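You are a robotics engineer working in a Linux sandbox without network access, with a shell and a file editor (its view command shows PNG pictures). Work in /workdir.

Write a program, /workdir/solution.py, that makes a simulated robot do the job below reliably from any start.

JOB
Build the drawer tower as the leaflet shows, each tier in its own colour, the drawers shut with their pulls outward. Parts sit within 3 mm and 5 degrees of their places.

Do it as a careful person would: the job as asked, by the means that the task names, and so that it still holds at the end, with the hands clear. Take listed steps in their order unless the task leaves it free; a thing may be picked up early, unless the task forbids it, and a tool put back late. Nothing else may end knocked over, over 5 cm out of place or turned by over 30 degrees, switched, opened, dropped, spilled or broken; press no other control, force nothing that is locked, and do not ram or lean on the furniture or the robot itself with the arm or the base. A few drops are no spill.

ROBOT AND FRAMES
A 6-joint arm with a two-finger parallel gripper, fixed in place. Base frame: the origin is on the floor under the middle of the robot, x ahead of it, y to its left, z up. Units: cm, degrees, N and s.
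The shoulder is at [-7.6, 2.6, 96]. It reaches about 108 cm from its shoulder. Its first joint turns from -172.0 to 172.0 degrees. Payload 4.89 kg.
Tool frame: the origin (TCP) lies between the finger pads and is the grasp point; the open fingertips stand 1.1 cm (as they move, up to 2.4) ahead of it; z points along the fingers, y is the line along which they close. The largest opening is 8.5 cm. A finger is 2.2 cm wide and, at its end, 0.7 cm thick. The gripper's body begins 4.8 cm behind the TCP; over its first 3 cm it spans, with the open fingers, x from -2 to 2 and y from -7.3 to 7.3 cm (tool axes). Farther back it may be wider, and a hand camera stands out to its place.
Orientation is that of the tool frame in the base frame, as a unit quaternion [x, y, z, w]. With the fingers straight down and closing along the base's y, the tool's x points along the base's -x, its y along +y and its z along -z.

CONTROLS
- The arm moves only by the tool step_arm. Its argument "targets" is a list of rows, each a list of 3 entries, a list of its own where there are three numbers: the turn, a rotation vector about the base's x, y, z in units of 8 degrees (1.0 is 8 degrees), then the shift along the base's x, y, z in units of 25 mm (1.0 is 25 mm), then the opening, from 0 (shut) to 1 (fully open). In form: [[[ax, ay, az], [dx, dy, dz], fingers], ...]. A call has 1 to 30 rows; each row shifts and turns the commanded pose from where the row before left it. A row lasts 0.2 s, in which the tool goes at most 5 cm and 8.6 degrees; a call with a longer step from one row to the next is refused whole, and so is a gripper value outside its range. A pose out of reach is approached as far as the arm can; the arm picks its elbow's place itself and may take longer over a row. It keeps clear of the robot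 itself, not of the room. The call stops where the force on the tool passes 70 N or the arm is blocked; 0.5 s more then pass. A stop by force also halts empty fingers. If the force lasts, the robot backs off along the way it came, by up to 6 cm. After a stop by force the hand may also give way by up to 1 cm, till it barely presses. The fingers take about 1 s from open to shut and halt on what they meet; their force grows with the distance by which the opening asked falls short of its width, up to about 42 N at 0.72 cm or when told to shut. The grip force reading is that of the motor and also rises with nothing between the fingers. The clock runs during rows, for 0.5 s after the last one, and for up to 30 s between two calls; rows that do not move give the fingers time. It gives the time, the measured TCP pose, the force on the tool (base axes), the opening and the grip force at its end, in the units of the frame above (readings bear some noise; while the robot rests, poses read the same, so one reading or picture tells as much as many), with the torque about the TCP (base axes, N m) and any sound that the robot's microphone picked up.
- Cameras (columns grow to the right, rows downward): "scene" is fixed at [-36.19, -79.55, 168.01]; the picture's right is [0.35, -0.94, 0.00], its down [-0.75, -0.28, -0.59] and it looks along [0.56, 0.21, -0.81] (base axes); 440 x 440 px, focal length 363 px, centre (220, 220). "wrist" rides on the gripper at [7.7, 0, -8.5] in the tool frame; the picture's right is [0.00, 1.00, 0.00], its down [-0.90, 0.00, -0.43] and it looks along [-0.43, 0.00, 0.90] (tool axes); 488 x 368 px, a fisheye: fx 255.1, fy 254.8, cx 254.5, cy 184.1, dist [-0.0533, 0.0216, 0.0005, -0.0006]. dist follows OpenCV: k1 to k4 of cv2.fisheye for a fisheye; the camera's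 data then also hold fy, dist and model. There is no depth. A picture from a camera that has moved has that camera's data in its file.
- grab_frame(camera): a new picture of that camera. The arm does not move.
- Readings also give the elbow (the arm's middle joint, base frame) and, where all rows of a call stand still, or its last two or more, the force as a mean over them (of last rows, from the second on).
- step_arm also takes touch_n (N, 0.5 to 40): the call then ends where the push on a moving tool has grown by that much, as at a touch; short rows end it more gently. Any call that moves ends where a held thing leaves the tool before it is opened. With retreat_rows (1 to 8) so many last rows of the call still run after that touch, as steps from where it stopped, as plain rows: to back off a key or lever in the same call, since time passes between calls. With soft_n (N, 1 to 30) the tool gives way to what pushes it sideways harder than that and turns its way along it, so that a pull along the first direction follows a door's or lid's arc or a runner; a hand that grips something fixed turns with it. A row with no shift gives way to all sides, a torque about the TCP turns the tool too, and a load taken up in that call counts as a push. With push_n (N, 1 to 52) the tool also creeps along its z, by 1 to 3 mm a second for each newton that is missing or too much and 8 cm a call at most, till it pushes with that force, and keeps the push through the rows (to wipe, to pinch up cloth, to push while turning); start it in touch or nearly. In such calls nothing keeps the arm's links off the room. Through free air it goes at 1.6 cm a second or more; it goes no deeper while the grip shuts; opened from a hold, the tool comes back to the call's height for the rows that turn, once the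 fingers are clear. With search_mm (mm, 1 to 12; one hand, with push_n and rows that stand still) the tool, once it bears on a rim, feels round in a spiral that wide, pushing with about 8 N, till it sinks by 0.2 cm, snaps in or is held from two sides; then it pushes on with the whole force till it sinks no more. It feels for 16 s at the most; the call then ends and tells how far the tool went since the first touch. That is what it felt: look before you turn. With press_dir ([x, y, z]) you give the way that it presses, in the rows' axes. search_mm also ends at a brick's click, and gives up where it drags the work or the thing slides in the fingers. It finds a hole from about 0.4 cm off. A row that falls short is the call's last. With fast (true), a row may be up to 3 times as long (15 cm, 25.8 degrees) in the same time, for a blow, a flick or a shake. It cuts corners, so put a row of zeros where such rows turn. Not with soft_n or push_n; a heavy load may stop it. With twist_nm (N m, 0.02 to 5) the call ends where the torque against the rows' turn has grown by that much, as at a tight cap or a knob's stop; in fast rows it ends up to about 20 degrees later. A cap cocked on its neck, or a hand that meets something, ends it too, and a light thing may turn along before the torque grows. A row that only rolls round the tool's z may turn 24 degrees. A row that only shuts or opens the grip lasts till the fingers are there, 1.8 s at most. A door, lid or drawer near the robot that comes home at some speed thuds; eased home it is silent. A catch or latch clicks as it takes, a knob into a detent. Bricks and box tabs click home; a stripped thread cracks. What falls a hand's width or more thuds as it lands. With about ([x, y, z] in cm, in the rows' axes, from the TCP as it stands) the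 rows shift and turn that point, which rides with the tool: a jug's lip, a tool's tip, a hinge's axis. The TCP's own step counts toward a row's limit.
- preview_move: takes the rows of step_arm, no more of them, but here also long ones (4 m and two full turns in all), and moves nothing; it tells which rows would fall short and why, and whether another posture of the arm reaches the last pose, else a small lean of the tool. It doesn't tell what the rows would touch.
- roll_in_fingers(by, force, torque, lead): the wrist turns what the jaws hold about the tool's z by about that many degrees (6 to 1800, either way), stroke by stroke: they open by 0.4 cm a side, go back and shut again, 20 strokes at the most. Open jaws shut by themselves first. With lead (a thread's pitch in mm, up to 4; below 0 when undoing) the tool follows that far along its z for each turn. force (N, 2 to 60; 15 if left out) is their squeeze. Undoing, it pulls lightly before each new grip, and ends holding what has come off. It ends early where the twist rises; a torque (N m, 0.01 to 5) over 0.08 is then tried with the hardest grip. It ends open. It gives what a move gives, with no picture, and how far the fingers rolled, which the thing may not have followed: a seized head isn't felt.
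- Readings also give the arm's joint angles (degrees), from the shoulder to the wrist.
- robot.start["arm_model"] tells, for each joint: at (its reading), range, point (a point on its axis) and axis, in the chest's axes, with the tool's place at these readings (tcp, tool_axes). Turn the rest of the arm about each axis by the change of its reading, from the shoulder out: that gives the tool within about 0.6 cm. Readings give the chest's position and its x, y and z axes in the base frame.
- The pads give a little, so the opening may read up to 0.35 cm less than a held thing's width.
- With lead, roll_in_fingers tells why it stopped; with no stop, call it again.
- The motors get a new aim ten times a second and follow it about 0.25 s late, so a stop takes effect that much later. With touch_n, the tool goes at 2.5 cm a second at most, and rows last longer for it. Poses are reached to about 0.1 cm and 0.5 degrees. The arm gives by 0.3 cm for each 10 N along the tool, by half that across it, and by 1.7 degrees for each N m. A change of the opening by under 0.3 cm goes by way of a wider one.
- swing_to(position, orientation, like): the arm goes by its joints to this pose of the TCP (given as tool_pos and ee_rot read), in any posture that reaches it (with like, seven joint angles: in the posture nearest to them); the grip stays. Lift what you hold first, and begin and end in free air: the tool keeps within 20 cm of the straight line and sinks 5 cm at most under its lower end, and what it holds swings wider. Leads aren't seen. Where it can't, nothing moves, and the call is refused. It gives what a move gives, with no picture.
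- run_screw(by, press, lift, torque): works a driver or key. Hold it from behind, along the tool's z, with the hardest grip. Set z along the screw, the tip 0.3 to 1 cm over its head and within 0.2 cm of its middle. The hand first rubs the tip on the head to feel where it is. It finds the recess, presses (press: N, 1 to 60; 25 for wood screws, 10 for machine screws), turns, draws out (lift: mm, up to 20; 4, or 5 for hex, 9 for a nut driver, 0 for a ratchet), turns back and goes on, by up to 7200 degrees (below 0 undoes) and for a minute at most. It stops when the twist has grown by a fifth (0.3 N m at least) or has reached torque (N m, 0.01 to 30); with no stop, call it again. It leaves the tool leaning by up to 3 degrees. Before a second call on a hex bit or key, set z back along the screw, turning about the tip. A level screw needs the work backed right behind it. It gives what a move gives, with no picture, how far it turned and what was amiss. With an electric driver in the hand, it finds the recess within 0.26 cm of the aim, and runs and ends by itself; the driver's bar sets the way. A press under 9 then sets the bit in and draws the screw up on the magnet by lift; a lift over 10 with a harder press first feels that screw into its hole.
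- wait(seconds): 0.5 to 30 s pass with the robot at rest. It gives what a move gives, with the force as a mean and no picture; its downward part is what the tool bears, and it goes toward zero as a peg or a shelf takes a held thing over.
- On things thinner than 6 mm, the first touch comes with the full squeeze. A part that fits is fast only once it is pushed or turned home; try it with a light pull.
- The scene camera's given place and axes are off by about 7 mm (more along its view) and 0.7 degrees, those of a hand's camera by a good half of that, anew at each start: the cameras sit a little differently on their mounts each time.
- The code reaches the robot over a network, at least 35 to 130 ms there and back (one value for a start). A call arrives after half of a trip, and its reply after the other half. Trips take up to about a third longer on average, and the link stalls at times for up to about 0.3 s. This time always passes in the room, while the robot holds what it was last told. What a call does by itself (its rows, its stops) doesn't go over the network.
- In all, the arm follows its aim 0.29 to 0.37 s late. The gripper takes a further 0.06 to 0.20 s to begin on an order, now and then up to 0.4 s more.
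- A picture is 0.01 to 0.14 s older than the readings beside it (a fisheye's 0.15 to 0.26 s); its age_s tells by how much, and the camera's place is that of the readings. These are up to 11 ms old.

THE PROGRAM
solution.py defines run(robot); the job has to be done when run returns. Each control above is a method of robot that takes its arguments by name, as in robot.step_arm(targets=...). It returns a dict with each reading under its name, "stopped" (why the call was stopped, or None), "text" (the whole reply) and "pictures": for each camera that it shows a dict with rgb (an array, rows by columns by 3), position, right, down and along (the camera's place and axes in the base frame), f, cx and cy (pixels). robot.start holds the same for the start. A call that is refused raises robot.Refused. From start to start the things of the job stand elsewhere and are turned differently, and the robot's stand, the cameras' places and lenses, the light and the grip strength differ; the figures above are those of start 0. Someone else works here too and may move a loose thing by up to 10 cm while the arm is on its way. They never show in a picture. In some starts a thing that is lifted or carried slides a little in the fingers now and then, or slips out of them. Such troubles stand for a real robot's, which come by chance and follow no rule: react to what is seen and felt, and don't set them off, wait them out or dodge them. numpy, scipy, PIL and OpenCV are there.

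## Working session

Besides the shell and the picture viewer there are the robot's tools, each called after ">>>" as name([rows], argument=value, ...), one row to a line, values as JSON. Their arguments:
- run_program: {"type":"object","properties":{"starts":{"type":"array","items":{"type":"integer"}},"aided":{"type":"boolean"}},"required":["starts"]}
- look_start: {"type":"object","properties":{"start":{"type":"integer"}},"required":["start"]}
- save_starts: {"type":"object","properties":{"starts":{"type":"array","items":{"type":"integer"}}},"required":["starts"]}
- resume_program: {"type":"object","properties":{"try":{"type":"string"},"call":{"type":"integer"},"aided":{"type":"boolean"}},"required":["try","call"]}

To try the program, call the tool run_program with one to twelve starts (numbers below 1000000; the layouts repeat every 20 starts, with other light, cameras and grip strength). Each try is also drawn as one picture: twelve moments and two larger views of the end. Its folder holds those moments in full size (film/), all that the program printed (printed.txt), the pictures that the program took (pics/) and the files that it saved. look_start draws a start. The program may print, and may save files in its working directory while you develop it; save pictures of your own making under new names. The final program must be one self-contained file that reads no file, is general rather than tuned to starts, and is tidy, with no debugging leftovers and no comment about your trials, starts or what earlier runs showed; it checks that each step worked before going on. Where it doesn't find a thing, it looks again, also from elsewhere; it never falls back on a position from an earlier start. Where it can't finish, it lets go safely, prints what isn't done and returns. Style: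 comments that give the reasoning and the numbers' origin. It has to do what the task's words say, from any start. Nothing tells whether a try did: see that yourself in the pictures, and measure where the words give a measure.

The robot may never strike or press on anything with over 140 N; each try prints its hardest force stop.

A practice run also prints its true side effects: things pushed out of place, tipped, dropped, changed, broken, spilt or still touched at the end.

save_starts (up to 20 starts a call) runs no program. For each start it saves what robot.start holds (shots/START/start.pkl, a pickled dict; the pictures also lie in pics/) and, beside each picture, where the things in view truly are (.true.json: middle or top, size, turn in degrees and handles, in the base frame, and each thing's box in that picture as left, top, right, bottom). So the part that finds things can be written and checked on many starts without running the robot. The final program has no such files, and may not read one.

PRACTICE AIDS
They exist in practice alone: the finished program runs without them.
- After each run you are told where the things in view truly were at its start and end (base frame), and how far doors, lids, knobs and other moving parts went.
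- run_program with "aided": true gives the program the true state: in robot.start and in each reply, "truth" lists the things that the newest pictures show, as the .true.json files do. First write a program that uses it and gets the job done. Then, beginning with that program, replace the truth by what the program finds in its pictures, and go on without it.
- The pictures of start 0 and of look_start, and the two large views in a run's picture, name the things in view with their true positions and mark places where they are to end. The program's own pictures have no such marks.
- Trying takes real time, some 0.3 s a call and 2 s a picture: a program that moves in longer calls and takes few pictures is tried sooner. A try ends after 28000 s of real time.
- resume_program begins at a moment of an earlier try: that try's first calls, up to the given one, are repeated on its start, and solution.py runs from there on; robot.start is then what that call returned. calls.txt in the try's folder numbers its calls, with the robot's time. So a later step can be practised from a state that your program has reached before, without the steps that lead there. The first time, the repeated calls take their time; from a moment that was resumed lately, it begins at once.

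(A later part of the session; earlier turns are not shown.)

```bash
cd /workdir; ls; wc -l src/*.py dev/*.py; cat build.sh
```

```text
__pycache__
build.sh
dev
g.py
mont.py
pics
runs
shots
solution.py
src
start0
tab.py
v
   128 src/10_geometry.py
   149 src/20_shapes.py
   105 src/30_robot_model.py
   275 src/40_vision.py
   209 src/50_finding.py
    84 src/55_paths.py
    94 src/60_arm.py
    72 src/65_grips.py
   469 src/70_job.py
    37 dev/base.py
    17 dev/e1.py
     9 dev/e10.py
    32 dev/e2.py
    22 dev/e3.py
    22 dev/e4.py
    29 dev/e5.py
    16 dev/e6.py
    16 dev/e7.py
     6 dev/e8.py
    34 dev/e9.py
    19 dev/fit2.py
    15 dev/fit3.py
   181 dev/fitdims.py
    10 dev/hook.py
    33 dev/lib.py
    18 dev/mont.py
    17 dev/rect.py
    20 dev/t1.py
    10 dev/t2.py
    12 dev/t3.py
    12 dev/t4.py
     6 dev/t5.py
    24 dev/t6.py
    11 dev/t7.py
    14 dev/t8.py
     6 dev/t9.py
  2233 total
#!/bin/sh
# ./build.sh [dev files]: practice builds append development hooks
cd /workdir && cat src/*.py "$@" > solution.py && python -m py_compile solution.py
```

```bash
cd /workdir; cat src/10_geometry.py src/20_shapes.py
```

```text
import collections
import functools
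import itertools

import cv2
import numpy as np
from scipy.spatial import cKDTree
from scipy.spatial.transform import Rotation


class Trouble(Exception):
    """A step did not work out; the text says what was seen or felt."""


# ---------------------------------------------------------------------------
# Poses are 4 x 4 matrices, lengths are in cm and angles in degrees.
# ---------------------------------------------------------------------------

def shift(x=0.0, y=0.0, z=0.0):
    T = np.eye(4)
    T[:3, 3] = x, y, z
    return T


def turn(x=0.0, y=0.0, z=0.0):
    """The pose that turns by this rotation vector."""
    T = np.eye(4)
    T[:3, :3] = cv2.Rodrigues(np.radians([x, y, z]))[0]
    return T


def inverse(T):
    out = np.eye(4)
    out[:3, :3] = T[:3, :3].T
    out[:3, 3] = -T[:3, 3] @ T[:3, :3]
    return out


def carry(T, points):
    return np.asarray(points) @ T[:3, :3].T + T[:3, 3]


def carry_balls(T, balls):
    return np.c_[carry(T, balls[:, :3]), balls[:, 3]]


def twist(six):
    return shift(*six[:3]) @ turn(*six[3:])


def untwist(T):
    return np.r_[T[:3, 3], Rotation.from_matrix(T[:3, :3]).as_rotvec(degrees=True)]


def between(A, B):
    """Shift and turn, both in the base's axes, that lead from pose A to pose B."""
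    return np.r_[B[:3, 3] - A[:3, 3], untwist(B @ inverse(A))[3:]]


def nudged(A, step):
    return shift(*(A[:3, 3] + step[:3])) @ turn(*step[3:]) @ shift(*-A[:3, 3]) @ A


def blend(A, B, share):
    return nudged(A, between(A, B) * share)


def yaw_of(T):
    return np.degrees(np.arctan2(T[1, 0], T[0, 0]))


def tilt_of(T):
    return np.degrees(np.arccos(np.clip(T[2, 2], -1, 1)))


def wrap(angle):
    return (angle + 180) % 360 - 180


def length(v):
    return float(np.linalg.norm(v))


def pointing(heading, lean=0.0):
    """Tool pointing down, its camera looking toward `heading`; the fingers lean that way too."""
    return turn(z=heading) @ turn(y=180 - lean)


def ray_blocked(eye, points, boxes):
    """For each point: does one of the boxes (n x 2 x 3: low, high corner) hide it from the eye?"""
    rays = points - eye
    rays[np.abs(rays) < 1e-9] = 1e-9
    near, far = np.zeros((len(points), len(boxes))), np.ones((len(points), len(boxes)))
    for a in range(3):
        t0, t1 = ((boxes[:, side, a] - eye[a]) / rays[:, a, None] for side in (0, 1))
        near, far = np.maximum(near, np.minimum(t0, t1)), np.minimum(far, np.maximum(t0, t1))
    return (near < far).any(1)


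def box_distance(points, boxes):
    """Distance of each point from the nearest box, negative inside it."""
    over = np.abs(points[:, None] - boxes.mean(1)) - (boxes[:, 1] - boxes[:, 0]) / 2
    return (np.linalg.norm(np.maximum(over, 0), axis=2) + np.minimum(over.max(2), 0)).min(1)


def balls_in(boxes, largest):
    """Balls (x, y, z, radius) that line the boxes, for collision checks."""
    out = []
    for low, high in boxes:
        radius = min(largest, (high - low).min() / 2)
        counts = np.ceil((high - low - 2 * radius) / (1.5 * largest) - 1e-6).astype(int) + 1
        index = np.indices(counts).reshape(3, -1).T
        index = index[((index == 0) | (index == counts - 1)).any(1)]
        centres = low + radius + index / np.maximum(counts - 1, 1) * (high - low - 2 * radius)
        out.append(np.c_[centres, np.full(len(centres), radius)])
    return np.vstack(out)


def mirrored(boxes, axis):
    """The boxes (x0, x1, y0, y1, z0, z1) and their mirror images along an axis."""
    out = []
    for box in boxes:
        image = list(box)
        image[2 * axis:2 * axis + 2] = -box[2 * axis + 1], -box[2 * axis]
        out += [tuple(box), tuple(image)]
    return out


# ---------------------------------------------------------------------------
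# The kit. Sizes were measured by fitting these models to close pictures from
# many sides. Each part's x runs across the tower, y to its back and z up.
# ---------------------------------------------------------------------------

class Shape:
    """A solid made of boxes, less `cut`, plus `extra`, with points along its edges."""

    SPACING = 0.3

    def __init__(self, solid, cut=(), extra=()):
        spans = np.array([*solid, *cut, *extra], float).reshape(-1, 3, 2)
        self.grid = [np.unique(spans[:, a].round(3)) for a in range(3)]
        cells = np.stack(np.meshgrid(*[(g[1:] + g[:-1]) / 2 for g in self.grid], indexing="ij"), -1)
        self.filled = np.zeros(cells.shape[:3], bool)
        for i, span in enumerate(spans):
            inside = ((cells > span[:, 0]) & (cells < span[:, 1])).all(-1)
            self.filled[inside] = not len(solid) <= i < len(solid) + len(cut)
        self.boxes = self._merge_cells()
        self.low, self.high = self.boxes[:, 0].min(0), self.boxes[:, 1].max(0)
        self.middle, self.radius = (self.low + self.high) / 2, length(self.high - self.low) / 2
        self.corners = np.array(list(itertools.product(*zip(self.low, self.high))))
        self.balls = balls_in([(self.low, self.high)], 0.7)
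        self._trace_edges()
        self._spot_faces()

    def _merge_cells(self):
        left, boxes = self.filled.copy(), []
        while left.any():
            low = np.argwhere(left)[0]
            high = low + 1
            for a in range(3):
                step = np.eye(3, dtype=int)[a]
                while high[a] < left.shape[a] and self.filled[tuple(map(slice, low, high + step))].all():
                    high = high + step
            left[tuple(map(slice, low, high))] = False
            boxes.append([[self.grid[a][end[a]] for a in range(3)] for end in (low, high)])
        return np.array(boxes)

    def _trace_edges(self):
        """A grid line is an outer edge where one of its four cells is filled, an inner one with three."""
        rows, padded = [], np.pad(self.filled, 1)
        for a in range(3):
            b, c = (a + 1) % 3, (a + 2) % 3
            cells = padded.transpose(a, b, c)[1:-1]
            for j, k in itertools.product(range(len(self.grid[b])), range(len(self.grid[c]))):
                first = 0
                for four, run in itertools.groupby(map(tuple, cells[:, j:j + 2, k:k + 2].reshape(-1, 4))):
                    last = first + len(list(run))
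                    begin, end = self.grid[a][first] + 0.1, self.grid[a][last] - 0.1   # corners are blurred
                    first = last
                    if sum(four) not in (1, 3) or end - begin < 0.15:
                        continue
                    outer = sum(four) == 1
                    odd = four.index(outer)
                    point, outward = np.zeros(3), np.zeros(3)
                    point[[b, c]] = self.grid[b][j], self.grid[c][k]
                    outward[[b, c]] = (np.array([odd // 2, odd % 2]) * 2 - 1) * (-1 if outer else 1)
                    count = max(1, int((end - begin) / self.SPACING))
                    for i in range(count):
                        point[a] = begin + (i + 0.5) / count * (end - begin)
                        rows.append([*point, *np.eye(3)[a], *outward, outer, a * 10000 + j * 100 + k])
        rows = np.array(rows)
        self.points, self.along, self.outward = rows[:, :3], rows[:, 3:6], rows[:, 6:9]
        self.outer = rows[:, 9] > 0
        _, self.line, counts = np.unique(rows[:, 10], return_inverse=True, return_counts=True)
        self.rarity = counts[self.line] ** -0.7     # short edges tell parts apart; long ones are everywhere

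    def _spot_faces(self):
        """Points just off the surface, to read the part's colour at."""
        spots = []
        for low, high in self.boxes:
            counts = np.maximum(1, ((high - low) / 1.2).astype(int))
            for a, side in itertools.product(range(3), (0, 1)):
                axes = [low[i] + (np.arange(counts[i]) + 0.5) / counts[i] * (high - low)[i] for i in range(3)]
                axes[a] = [high[a] + 0.02 if side else low[a] - 0.02]
                spots += itertools.product(*axes)
        spots = np.array(spots)
        self.spots = spots[box_distance(spots, self.boxes) > 0.01]


TABLE = 75.0        # height of the table's top
TRAY = 0.5          # the floor of the kit's trays lies this much higher
PLATE = 0.7         # thickness of base, decks and top
FEET = 0.2          # under the base
WALL = 4.6          # clear height of a tier
TIER = PLATE + WALL
SIDE_X = 6.56       # middle of the side panels' slots
GROOVE_X = 2.0      # middle of the wide drawer's grooves
RACK_PITCH = 3.6    # between the sides as they come


def slots(*middles):
    return mirrored(mirrored([(6.26, 6.86, y - 0.655, y + 0.655, -1, 1) for y in middles], 0), 1)


def drawer(half, extra=()):
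    """Origin under the middle of the box; the pull points to -y."""
    return Shape([(-half, half, -4.65, 4.65, 0, 4.13), (-1.27, 1.27, -5.97, -4.65, 2.28, 2.67)],
                 [(0.22 - half, half - 0.22, -4.43, 4.43, 0.26, 5)], extra)


FLOOR = (-7.15, 7.15, -5, 5, 0, PLATE)
BACK = (-6.02, 6.02, 4.63, 5, PLATE, TIER - 0.02)
RIBS = mirrored(mirrored([(x - 0.1, x + 0.1, 4.0, 4.43, 0.26, 3.35)
                          for x in (GROOVE_X - 0.32, GROOVE_X + 0.32)], 0), 1)
SHAPES = {
    "base": Shape([FLOOR, BACK], slots(1.4)),
    "deck": Shape([FLOOR, BACK, (-0.1, 0.1, -4.3, 4.63, PLATE, 1.0)], slots(1.4, 3.6)),
    "top": Shape([FLOOR, (-5.82, 5.82, -4.61, 4.61, PLATE, 2.32)],
                 slots(3.6) + [(-5.5, 0.69, -4.3, 4.3, PLATE, 3), (1.03, 5.5, -4.3, -0.46, PLATE, 3),
                               (1.03, 5.5, -0.12, 4.3, PLATE, 3)]),
    # A side's origin lies under its body, between the lower tabs. The tabs' chamfers are drawn as steps.
    "side": Shape([(-0.435, 0.435, -4.96, 4.96, 0, WALL - 0.02)]
                  + mirrored([(-0.25, 0.25, 3.0, 4.2, WALL - 0.02, WALL + 0.42), (-0.25, 0.25, 0.8, 2.0, -0.44, 0),
                              (-0.15, 0.15, 3.12, 4.08, WALL + 0.42, WALL + 0.64), (-0.15, 0.15, 0.92, 1.88, -0.66, -0.44)], 1)),
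    "divider": Shape([(-0.125, 0.125, -4.3, 4.3, 0, 3.68)]),
    "wide drawer": drawer(5.95, RIBS),
    "small drawer": drawer(2.865),
    "cup": Shape([(-2.03, 2.03, -2.03, 2.03, 0, 6.1)], [(-1.83, 1.83, -1.83, 1.83, 0.25, 7)]),
    # An A3 sheet, with 1.5 cm to spare all round for the scene camera's error.
    "leaflet": Shape([(-22.5, 22.5, -1.5, 3, 0, 31.2)]),
}

# What the kit holds, in the order in which it is looked for: large and plain to see first.
KIT = [("base", "pink", 1), ("deck", "blue", 1), ("deck", "white", 1), ("top", "blue", 1),
       ("wide drawer", "pink", 1), ("small drawer", "blue", 2), ("small drawer", "white", 2),
       ("cup", "pink", 1), ("side", "blue", 2), ("side", "white", 2), ("side", "pink", 2),
       ("divider", "yellow", 2)]

# Turns about z that leave a part looking and fitting the same.
ALIKE = {"side": (0, 180), "divider": (0, 180), "cup": (0, 90, 180, 270)}


class Part:
    def __init__(self, kind, colour, pose):
        self.kind, self.colour, self.shape, self.pose = kind, colour, SHAPES[kind], pose

    def __str__(self):
        return f"{self.colour} {self.kind}"

    @property
    def middle(self):
        return carry(self.pose, self.shape.middle)

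    def at(self, pose):
        return Part(self.kind, self.colour, pose)
```

```bash
cd /workdir; cat src/30_robot_model.py src/55_paths.py src/60_arm.py
```

```text
# ---------------------------------------------------------------------------
# The robot's own shape and joints.
# ---------------------------------------------------------------------------

WIDEST = 8.5


def tip_ahead(gap):
    """How far the fingertips stand ahead of the TCP: they swing on 5.68 cm links (1.1 open, 2.4 shut)."""
    return np.sqrt(5.68 ** 2 - (gap / 2 - 0.55) ** 2) - 3.21


def finger_boxes(gap):
    """Pads, fingers and their links in the tool frame."""
    half, tip = gap / 2, tip_ahead(gap)
    boxes = [(-1.1, 1.1, half, half + 0.75, tip - 3.75, tip),
             (-0.8, 0.8, half + 0.7, half + 1.25, tip - 3.75, tip - 1.5)]
    swing = np.radians(46 * (1 - gap / WIDEST) - 7)
    crank = 3.06 + 3.17 * np.cos(swing), -8.35 + 3.17 * np.sin(swing)
    inner, outer = (half + 0.77, tip - 4.45), (half + 2.57, tip - 5.1)
    for begin, end, width in (((1.32, -7.75), inner, 1.95), (inner, outer, 1.35), (outer, crank, 1.1)):
        boxes += [(-width, width, y - 0.55, y + 0.55, z - 0.55, z + 0.55) for y, z in np.linspace(begin, end, 6)]
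    return as_corners(mirrored(boxes, 1))


def as_corners(boxes):
    return np.array(boxes, float).reshape(-1, 3, 2).transpose(0, 2, 1)


PALM = as_corners([(-2, 2, -4.2, 4.2, -9, -6.2), (-3.2, 3.2, -4.2, 4.2, -10, -7.8), (-3.9, 3.9, -4.2, 4.2, -19, -10)])
CAMERA_CASE = as_corners([(3.9, 10.8, -2.6, 2.6, -14, -7.0)])


@functools.cache
def hand_balls(gap):
    """The fingers' balls come first."""
    return np.vstack([balls_in(finger_boxes(gap), 0.55), balls_in(np.vstack([PALM, CAMERA_CASE]), 1.2)])


class Kinematics:
    """The arm with its elbow up and its wrist ahead, the posture that reaches farthest."""

    def __init__(self, start):
        model = start["arm_model"]
        point, axis = np.array(model["point"]), np.array(model["axis"])
        self.hub = point[0] + start["chest position"]

        def across(a, b):
            return length(np.cross(point[b] - point[a], axis[a]))
        self.upper, self.fore, self.wrist = across(1, 3), across(3, 4), across(6, 5)
        self.offset = (point[5] - point[0]) @ axis[1]
        self.hand = (model["tcp"] - point[5]) @ axis[6]
        # Keep off the joints' ends, the stretched elbow and the wrist's straight positions.
        self.limits = np.delete(np.array(model["range"]), 2, 0) + [4, -4]
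        self.limits[2, 0], self.limits[4] = 14, (25, 155)
        self.limits[0, 0] = -108    # preview_move shows the arm meeting the robot's body from -109 on

    def polar(self, point):
        d = np.asarray(point)[:2] - self.hub[:2]
        return length(d), np.degrees(np.arctan2(d[1], d[0]))

    def spot(self, radius, bearing, height):
        return np.r_[self.hub[:2] + radius * turn(z=bearing)[:2, 0], height]

    def joints(self, T):
        """The six joint angles for a tool pose, or None out of reach."""
        z = T[:3, 2]
        centre = T[:3, 3] - self.hand * z - self.hub
        radius = length(centre[:2])
        if radius < 28:     # the hand would come near the robot's own column
            return None
        q1 = np.arctan2(centre[1], centre[0]) - np.arcsin(self.offset / radius)
        ahead, side = np.array([np.cos(q1), np.sin(q1), 0]), np.array([-np.sin(q1), np.cos(q1), 0])
        link = np.cross(z, side)
        link /= max(length(link), 1e-9)
        end = centre - self.wrist * link
        r, h = end @ ahead, end[2]
        bend = (r * r + h * h - self.upper ** 2 - self.fore ** 2) / (2 * self.upper * self.fore)
        if abs(bend) > 1:
            return None
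        q3 = np.arccos(bend)
        q2 = np.arctan2(r, h) - np.arctan2(self.fore * np.sin(q3), self.upper + self.fore * bend)
        q4 = q2 + q3 - np.arctan2(-link[2], link @ ahead)
        q5 = np.arccos(np.clip(z @ side, -1, 1))
        q6 = np.arctan2(link @ T[:3, 1], -link @ T[:3, 0])
        q = np.degrees([q1, q2, q3, q4, q5, q6])
        return q if (q >= self.limits[:, 0]).all() and (q <= self.limits[:, 1]).all() else None

    def frames(self, q):
        """Elbow, forearm's end, wrist's middle and tool, as poses."""
        elbow = shift(*self.hub) @ turn(z=q[0]) @ turn(y=q[1]) @ shift(z=self.upper) @ turn(y=q[2])
        end = elbow @ shift(z=self.fore) @ turn(y=-q[3])
        centre = end @ shift(self.wrist, self.offset) @ turn(x=90 - q[4]) @ turn(y=180)
        return elbow, end, centre, centre @ turn(z=q[5]) @ shift(z=self.hand)

    def tool(self, q):
        return self.frames(q)[3]

    def link_balls(self, q):
        elbow, end, centre, _ = self.frames(q)
        path = [elbow[:3, 3], end[:3, 3], carry(end, [0, self.offset, 0]), centre[:3, 3]]
        points = np.vstack([np.linspace(a, b, n) for a, b, n in zip(path, path[1:], (10, 4, 3))])
        return np.c_[points, np.full(len(points), 6.0)]     # the joints' housings are 12 cm thick at most


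# ---------------------------------------------------------------------------
# Keeping clear.
# ---------------------------------------------------------------------------

def clearance(balls, parts, enough=3.0):
    """The least distance of the balls from the parts, told exactly only below `enough`."""
    least = enough
    low, high = (balls[:, :3] - balls[:, 3:]).min(0), (balls[:, :3] + balls[:, 3:]).max(0)
    for part in parts:
        corners = carry(part.pose, part.shape.corners)
        if max((corners.min(0) - high).max(), (low - corners.max(0)).max()) > least:
            continue
        local = carry(inverse(part.pose), balls[:, :3])
        near = box_distance(local, np.array([[part.shape.low, part.shape.high]])) - balls[:, 3] < least
        if near.any():
            least = min(least, (box_distance(local[near], part.shape.boxes) - balls[near, 3]).min())
    return least


class Paths:
    """Plans the hand's ways among the things that are known to stand on the table."""

    SHELF = 132.0       # a wall shelf with a lamp hangs over the table's back, from 133.5 up ...
    SHELF_FROM = 69.0   # ... and from 71 cm off the robot's hub on
    CRUISE = TABLE + 7.5    # clear of any loose part, wherever it may have been put

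    def __init__(self, kinematics):
        self.kinematics = kinematics

    def room(self, tool, gap, things, load=None, joints=None, enough=3.0):
        """How far the arm, the hand and its load (balls in the tool frame) stay from everything."""
        joints = self.kinematics.joints(tool) if joints is None else joints
        if joints is None:
            return -np.inf
        links = self.kinematics.link_balls(joints)
        outward = np.linalg.norm(links[:, :2] - self.kinematics.hub[:2], axis=1) + links[:, 3]
        if ((outward > self.SHELF_FROM) & (links[:, 2] + links[:, 3] > self.SHELF)).any():
            return -np.inf
        hand = carry_balls(tool, hand_balls(round(gap, 1)))
        least = min(enough, (hand[:, 2] - hand[:, 3]).min() - TABLE, (links[:, 2] - links[:, 3]).min() - TABLE - 6)
        least = clearance(hand, things, clearance(links, things, least))
        return least if load is None else clearance(carry_balls(tool, load), things, least)

    def lowest(self, tool, gap, load):
        balls = carry_balls(tool, np.vstack([hand_balls(round(gap, 1)), np.zeros((0, 4)) if load is None else load]))
        return (balls[:, 2] - balls[:, 3]).min()

    def straight(self, begin, end, stride=1.5):
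        count = int(length(between(begin, end)[:3]) / stride) + 1
        return [blend(begin, end, (i + 1) / count) for i in range(count)]

    def legs(self, begin, joints, end, gap, things, load=None):
        """Up, across by the joints, and down: the lowest such way that is clear. None if there is none.

        Far out the arm is stretched or under the shelf, so there it also draws back as it rises.
        """
        def clear(poses, margin):
            return all(self.room(pose, gap, things, load, enough=margin) >= margin for pose in poses)

        def exits(pose, known=None):
            margin = min(0.5, self.room(pose, gap, things, load, known) - 0.1)
            inward = -turn(z=self.kinematics.polar(pose[:3, 3])[1])[:3, 0]
            for rise, back in itertools.product((0, 2, 4, 7, 10, 14, 19), (0, 8, 18)):
                top = shift(*(inward * back + [0, 0, rise])) @ pose
                q = known if known is not None and rise + back == 0 else self.kinematics.joints(top)
                if q is not None and self.lowest(top, gap, load) >= self.CRUISE and self.room(top, gap, things, load, q, 1.0) >= 1.0:
                    line = self.straight(pose, top) if rise + back else []
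                    if clear(line, margin):
                        yield rise + 1.5 * back, line, q

        pairs = sorted(itertools.product(exits(begin, joints), list(exits(end))), key=lambda p: p[0][0] + p[1][0])
        for (_, up, first), (_, down, last) in pairs:
            # At arm's length, a degree of the first joints is about 1.5 cm; the last one moves little.
            count = int((np.abs(last - first) * [1, 1, 1, 0.4, 0.4, 0.25]).max() / 1.2) + 2
            shares = np.linspace(0, 1, count + 1)[1:]
            path = [first + (last - first) * share for share in shares]
            # The arm lags and sways in mid-way, so it gets more room there.
            margins = np.minimum(2.0, 0.9 + 0.4 * count * np.minimum(shares, 1 - shares))
            order = np.argsort(np.arange(count) % 5, kind="stable")
            if all(self.room(self.kinematics.tool(path[i]), gap, things, load, path[i], margins[i]) >= margins[i]
                   for i in order):
                across = [self.kinematics.tool(q) for q in path]
                return [leg for leg in (up, across, [*down[-2::-1], end] if down else []) if leg]
        return None
# ---------------------------------------------------------------------------
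# Moving the arm.
# ---------------------------------------------------------------------------

class Arm:
    """Keeps the commanded pose (the rows are relative to it) and the last readings."""

    def __init__(self, robot):
        self.robot, self.kinematics, self.mount = robot, Kinematics(robot.start), np.eye(4)
        self.opening, self.heard = min(WIDEST, robot.start["finger_gap"]), ""
        self.read(robot.start)
        self.aim = self.pose

    def read(self, reply):
        self.reply, self.gap = reply, reply["finger_gap"]
        self.stopped = reply["stopped"] or ("out of reach" if "out of reach" in reply["text"] else None)
        self.pose = shift(*reply["tool_pos"])
        self.pose[:3, :3] = Rotation.from_quat(reply["ee_rot"]).as_matrix()
        self.joints = np.delete(reply["joint angles"], 2)
        self.force = np.array(reply.get("mean force") or reply["force"])
        self.heard += str(reply.get("sound") or "")
        if self.stopped:
            self.aim = self.pose

    def follow(self, poses, rest=0, **options):
        """One row to each pose, then `rest` rows standing still. False if the robot stopped early."""
        poses = [*poses, *[poses[-1] if poses else self.aim] * rest]
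        for first in range(0, len(poses), 30):
            rows = []
            for pose in poses[first:first + 30]:
                step, self.aim = between(self.aim, pose), pose
                rows.append([list(step[3:] / 8), list(step[:3] / 2.5), self.opening / WIDEST])
            self.read(self.robot.step_arm(targets=rows, **options))
            if self.stopped:
                return False
        return True

    def line(self, goal, stride=3.0, rest=0, **options):
        """Straight to the goal, `stride` cm a row at most."""
        step = between(self.aim, goal)
        count = max(1, int(np.ceil(max(length(step[:3]) / stride, length(step[3:]) / 7))))
        return self.follow([blend(self.aim, goal, (i + 1) / count) for i in range(count)], rest, **options)

    def along(self, legs, rest=0):
        """Follow legs of closely spaced poses, speeding up and slowing down gently on each."""
        rows = [self.aim]
        for leg in legs:
            path = [rows[-1], *leg]
            steps = np.array([between(a, b) for a, b in zip(path, path[1:])])
            cost = np.maximum(np.linalg.norm(steps[:, :3], axis=1) / 4.2, np.linalg.norm(steps[:, 3:], axis=1) / 7.5)
            marks = np.r_[0, np.cumsum(cost + 1e-9)]
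            pace = np.r_[0.3, 0.7, np.ones(max(0, int(np.ceil(marks[-1] - 2)))), 0.7, 0.3]
            index = np.interp(np.cumsum(pace) / pace.sum() * marks[-1], marks, range(len(path)))
            low = np.minimum(index.astype(int), len(path) - 2)
            rows += [blend(path[i], path[i + 1], at - i) for i, at in zip(low, index)]
        return self.follow(rows[1:], rest)

    def settle(self, goal, within=0.05, upright=0.25):
        """The joints stick and slip by about 1 mm, so correct by the readings until the tool is there."""
        for _ in range(6):
            error = between(self.pose, goal)
            if length(error[:2]) < within and abs(error[2]) < upright and length(error[3:]) < 0.3:
                return
            self.line(nudged(self.aim, 0.8 * error), rest=1)

    def set_fingers(self, gap):
        self.opening = float(np.clip(gap, 0, WIDEST))
        return self.follow([], 1)

    def look(self):
        picture = self.robot.grab_frame(camera="wrist")["pictures"]["wrist"]
        return View(picture, self.mount, self.pose, self.gap)

    def overview(self):
        return View(self.robot.grab_frame(camera="scene")["pictures"]["scene"], np.eye(4))

    def unfold(self, bearing):
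        """If the arm starts bent over backward, bring it in short swings into the posture of Kinematics.

        First the upper arm is raised with the hand hanging down, so that the hand stays high and near.
        """
        if self.joints[1] > -45:
            return
        goal = self.kinematics.joints(shift(*self.kinematics.spot(50, bearing, 106)) @ pointing(bearing))
        begin, raised = self.joints, np.r_[self.joints[0], -30, self.joints[2], self.joints[2] - 30, self.joints[4:]]
        turned = np.r_[goal[0], raised[1:4], goal[4:]]
        for q in [*np.linspace(begin, raised, 4)[1:], *np.linspace(raised, turned, 5)[1:], *np.linspace(turned, goal, 3)[1:]]:
            pose = self.kinematics.tool(q)
            try:
                self.read(self.robot.swing_to(position=list(pose[:3, 3]), like=list(np.insert(q, 2, 0)),
                                              orientation=list(Rotation.from_matrix(pose[:3, :3]).as_quat())))
                self.aim = self.pose
            except self.robot.Refused:
                continue        # the next pose may be within a swing's limits
```

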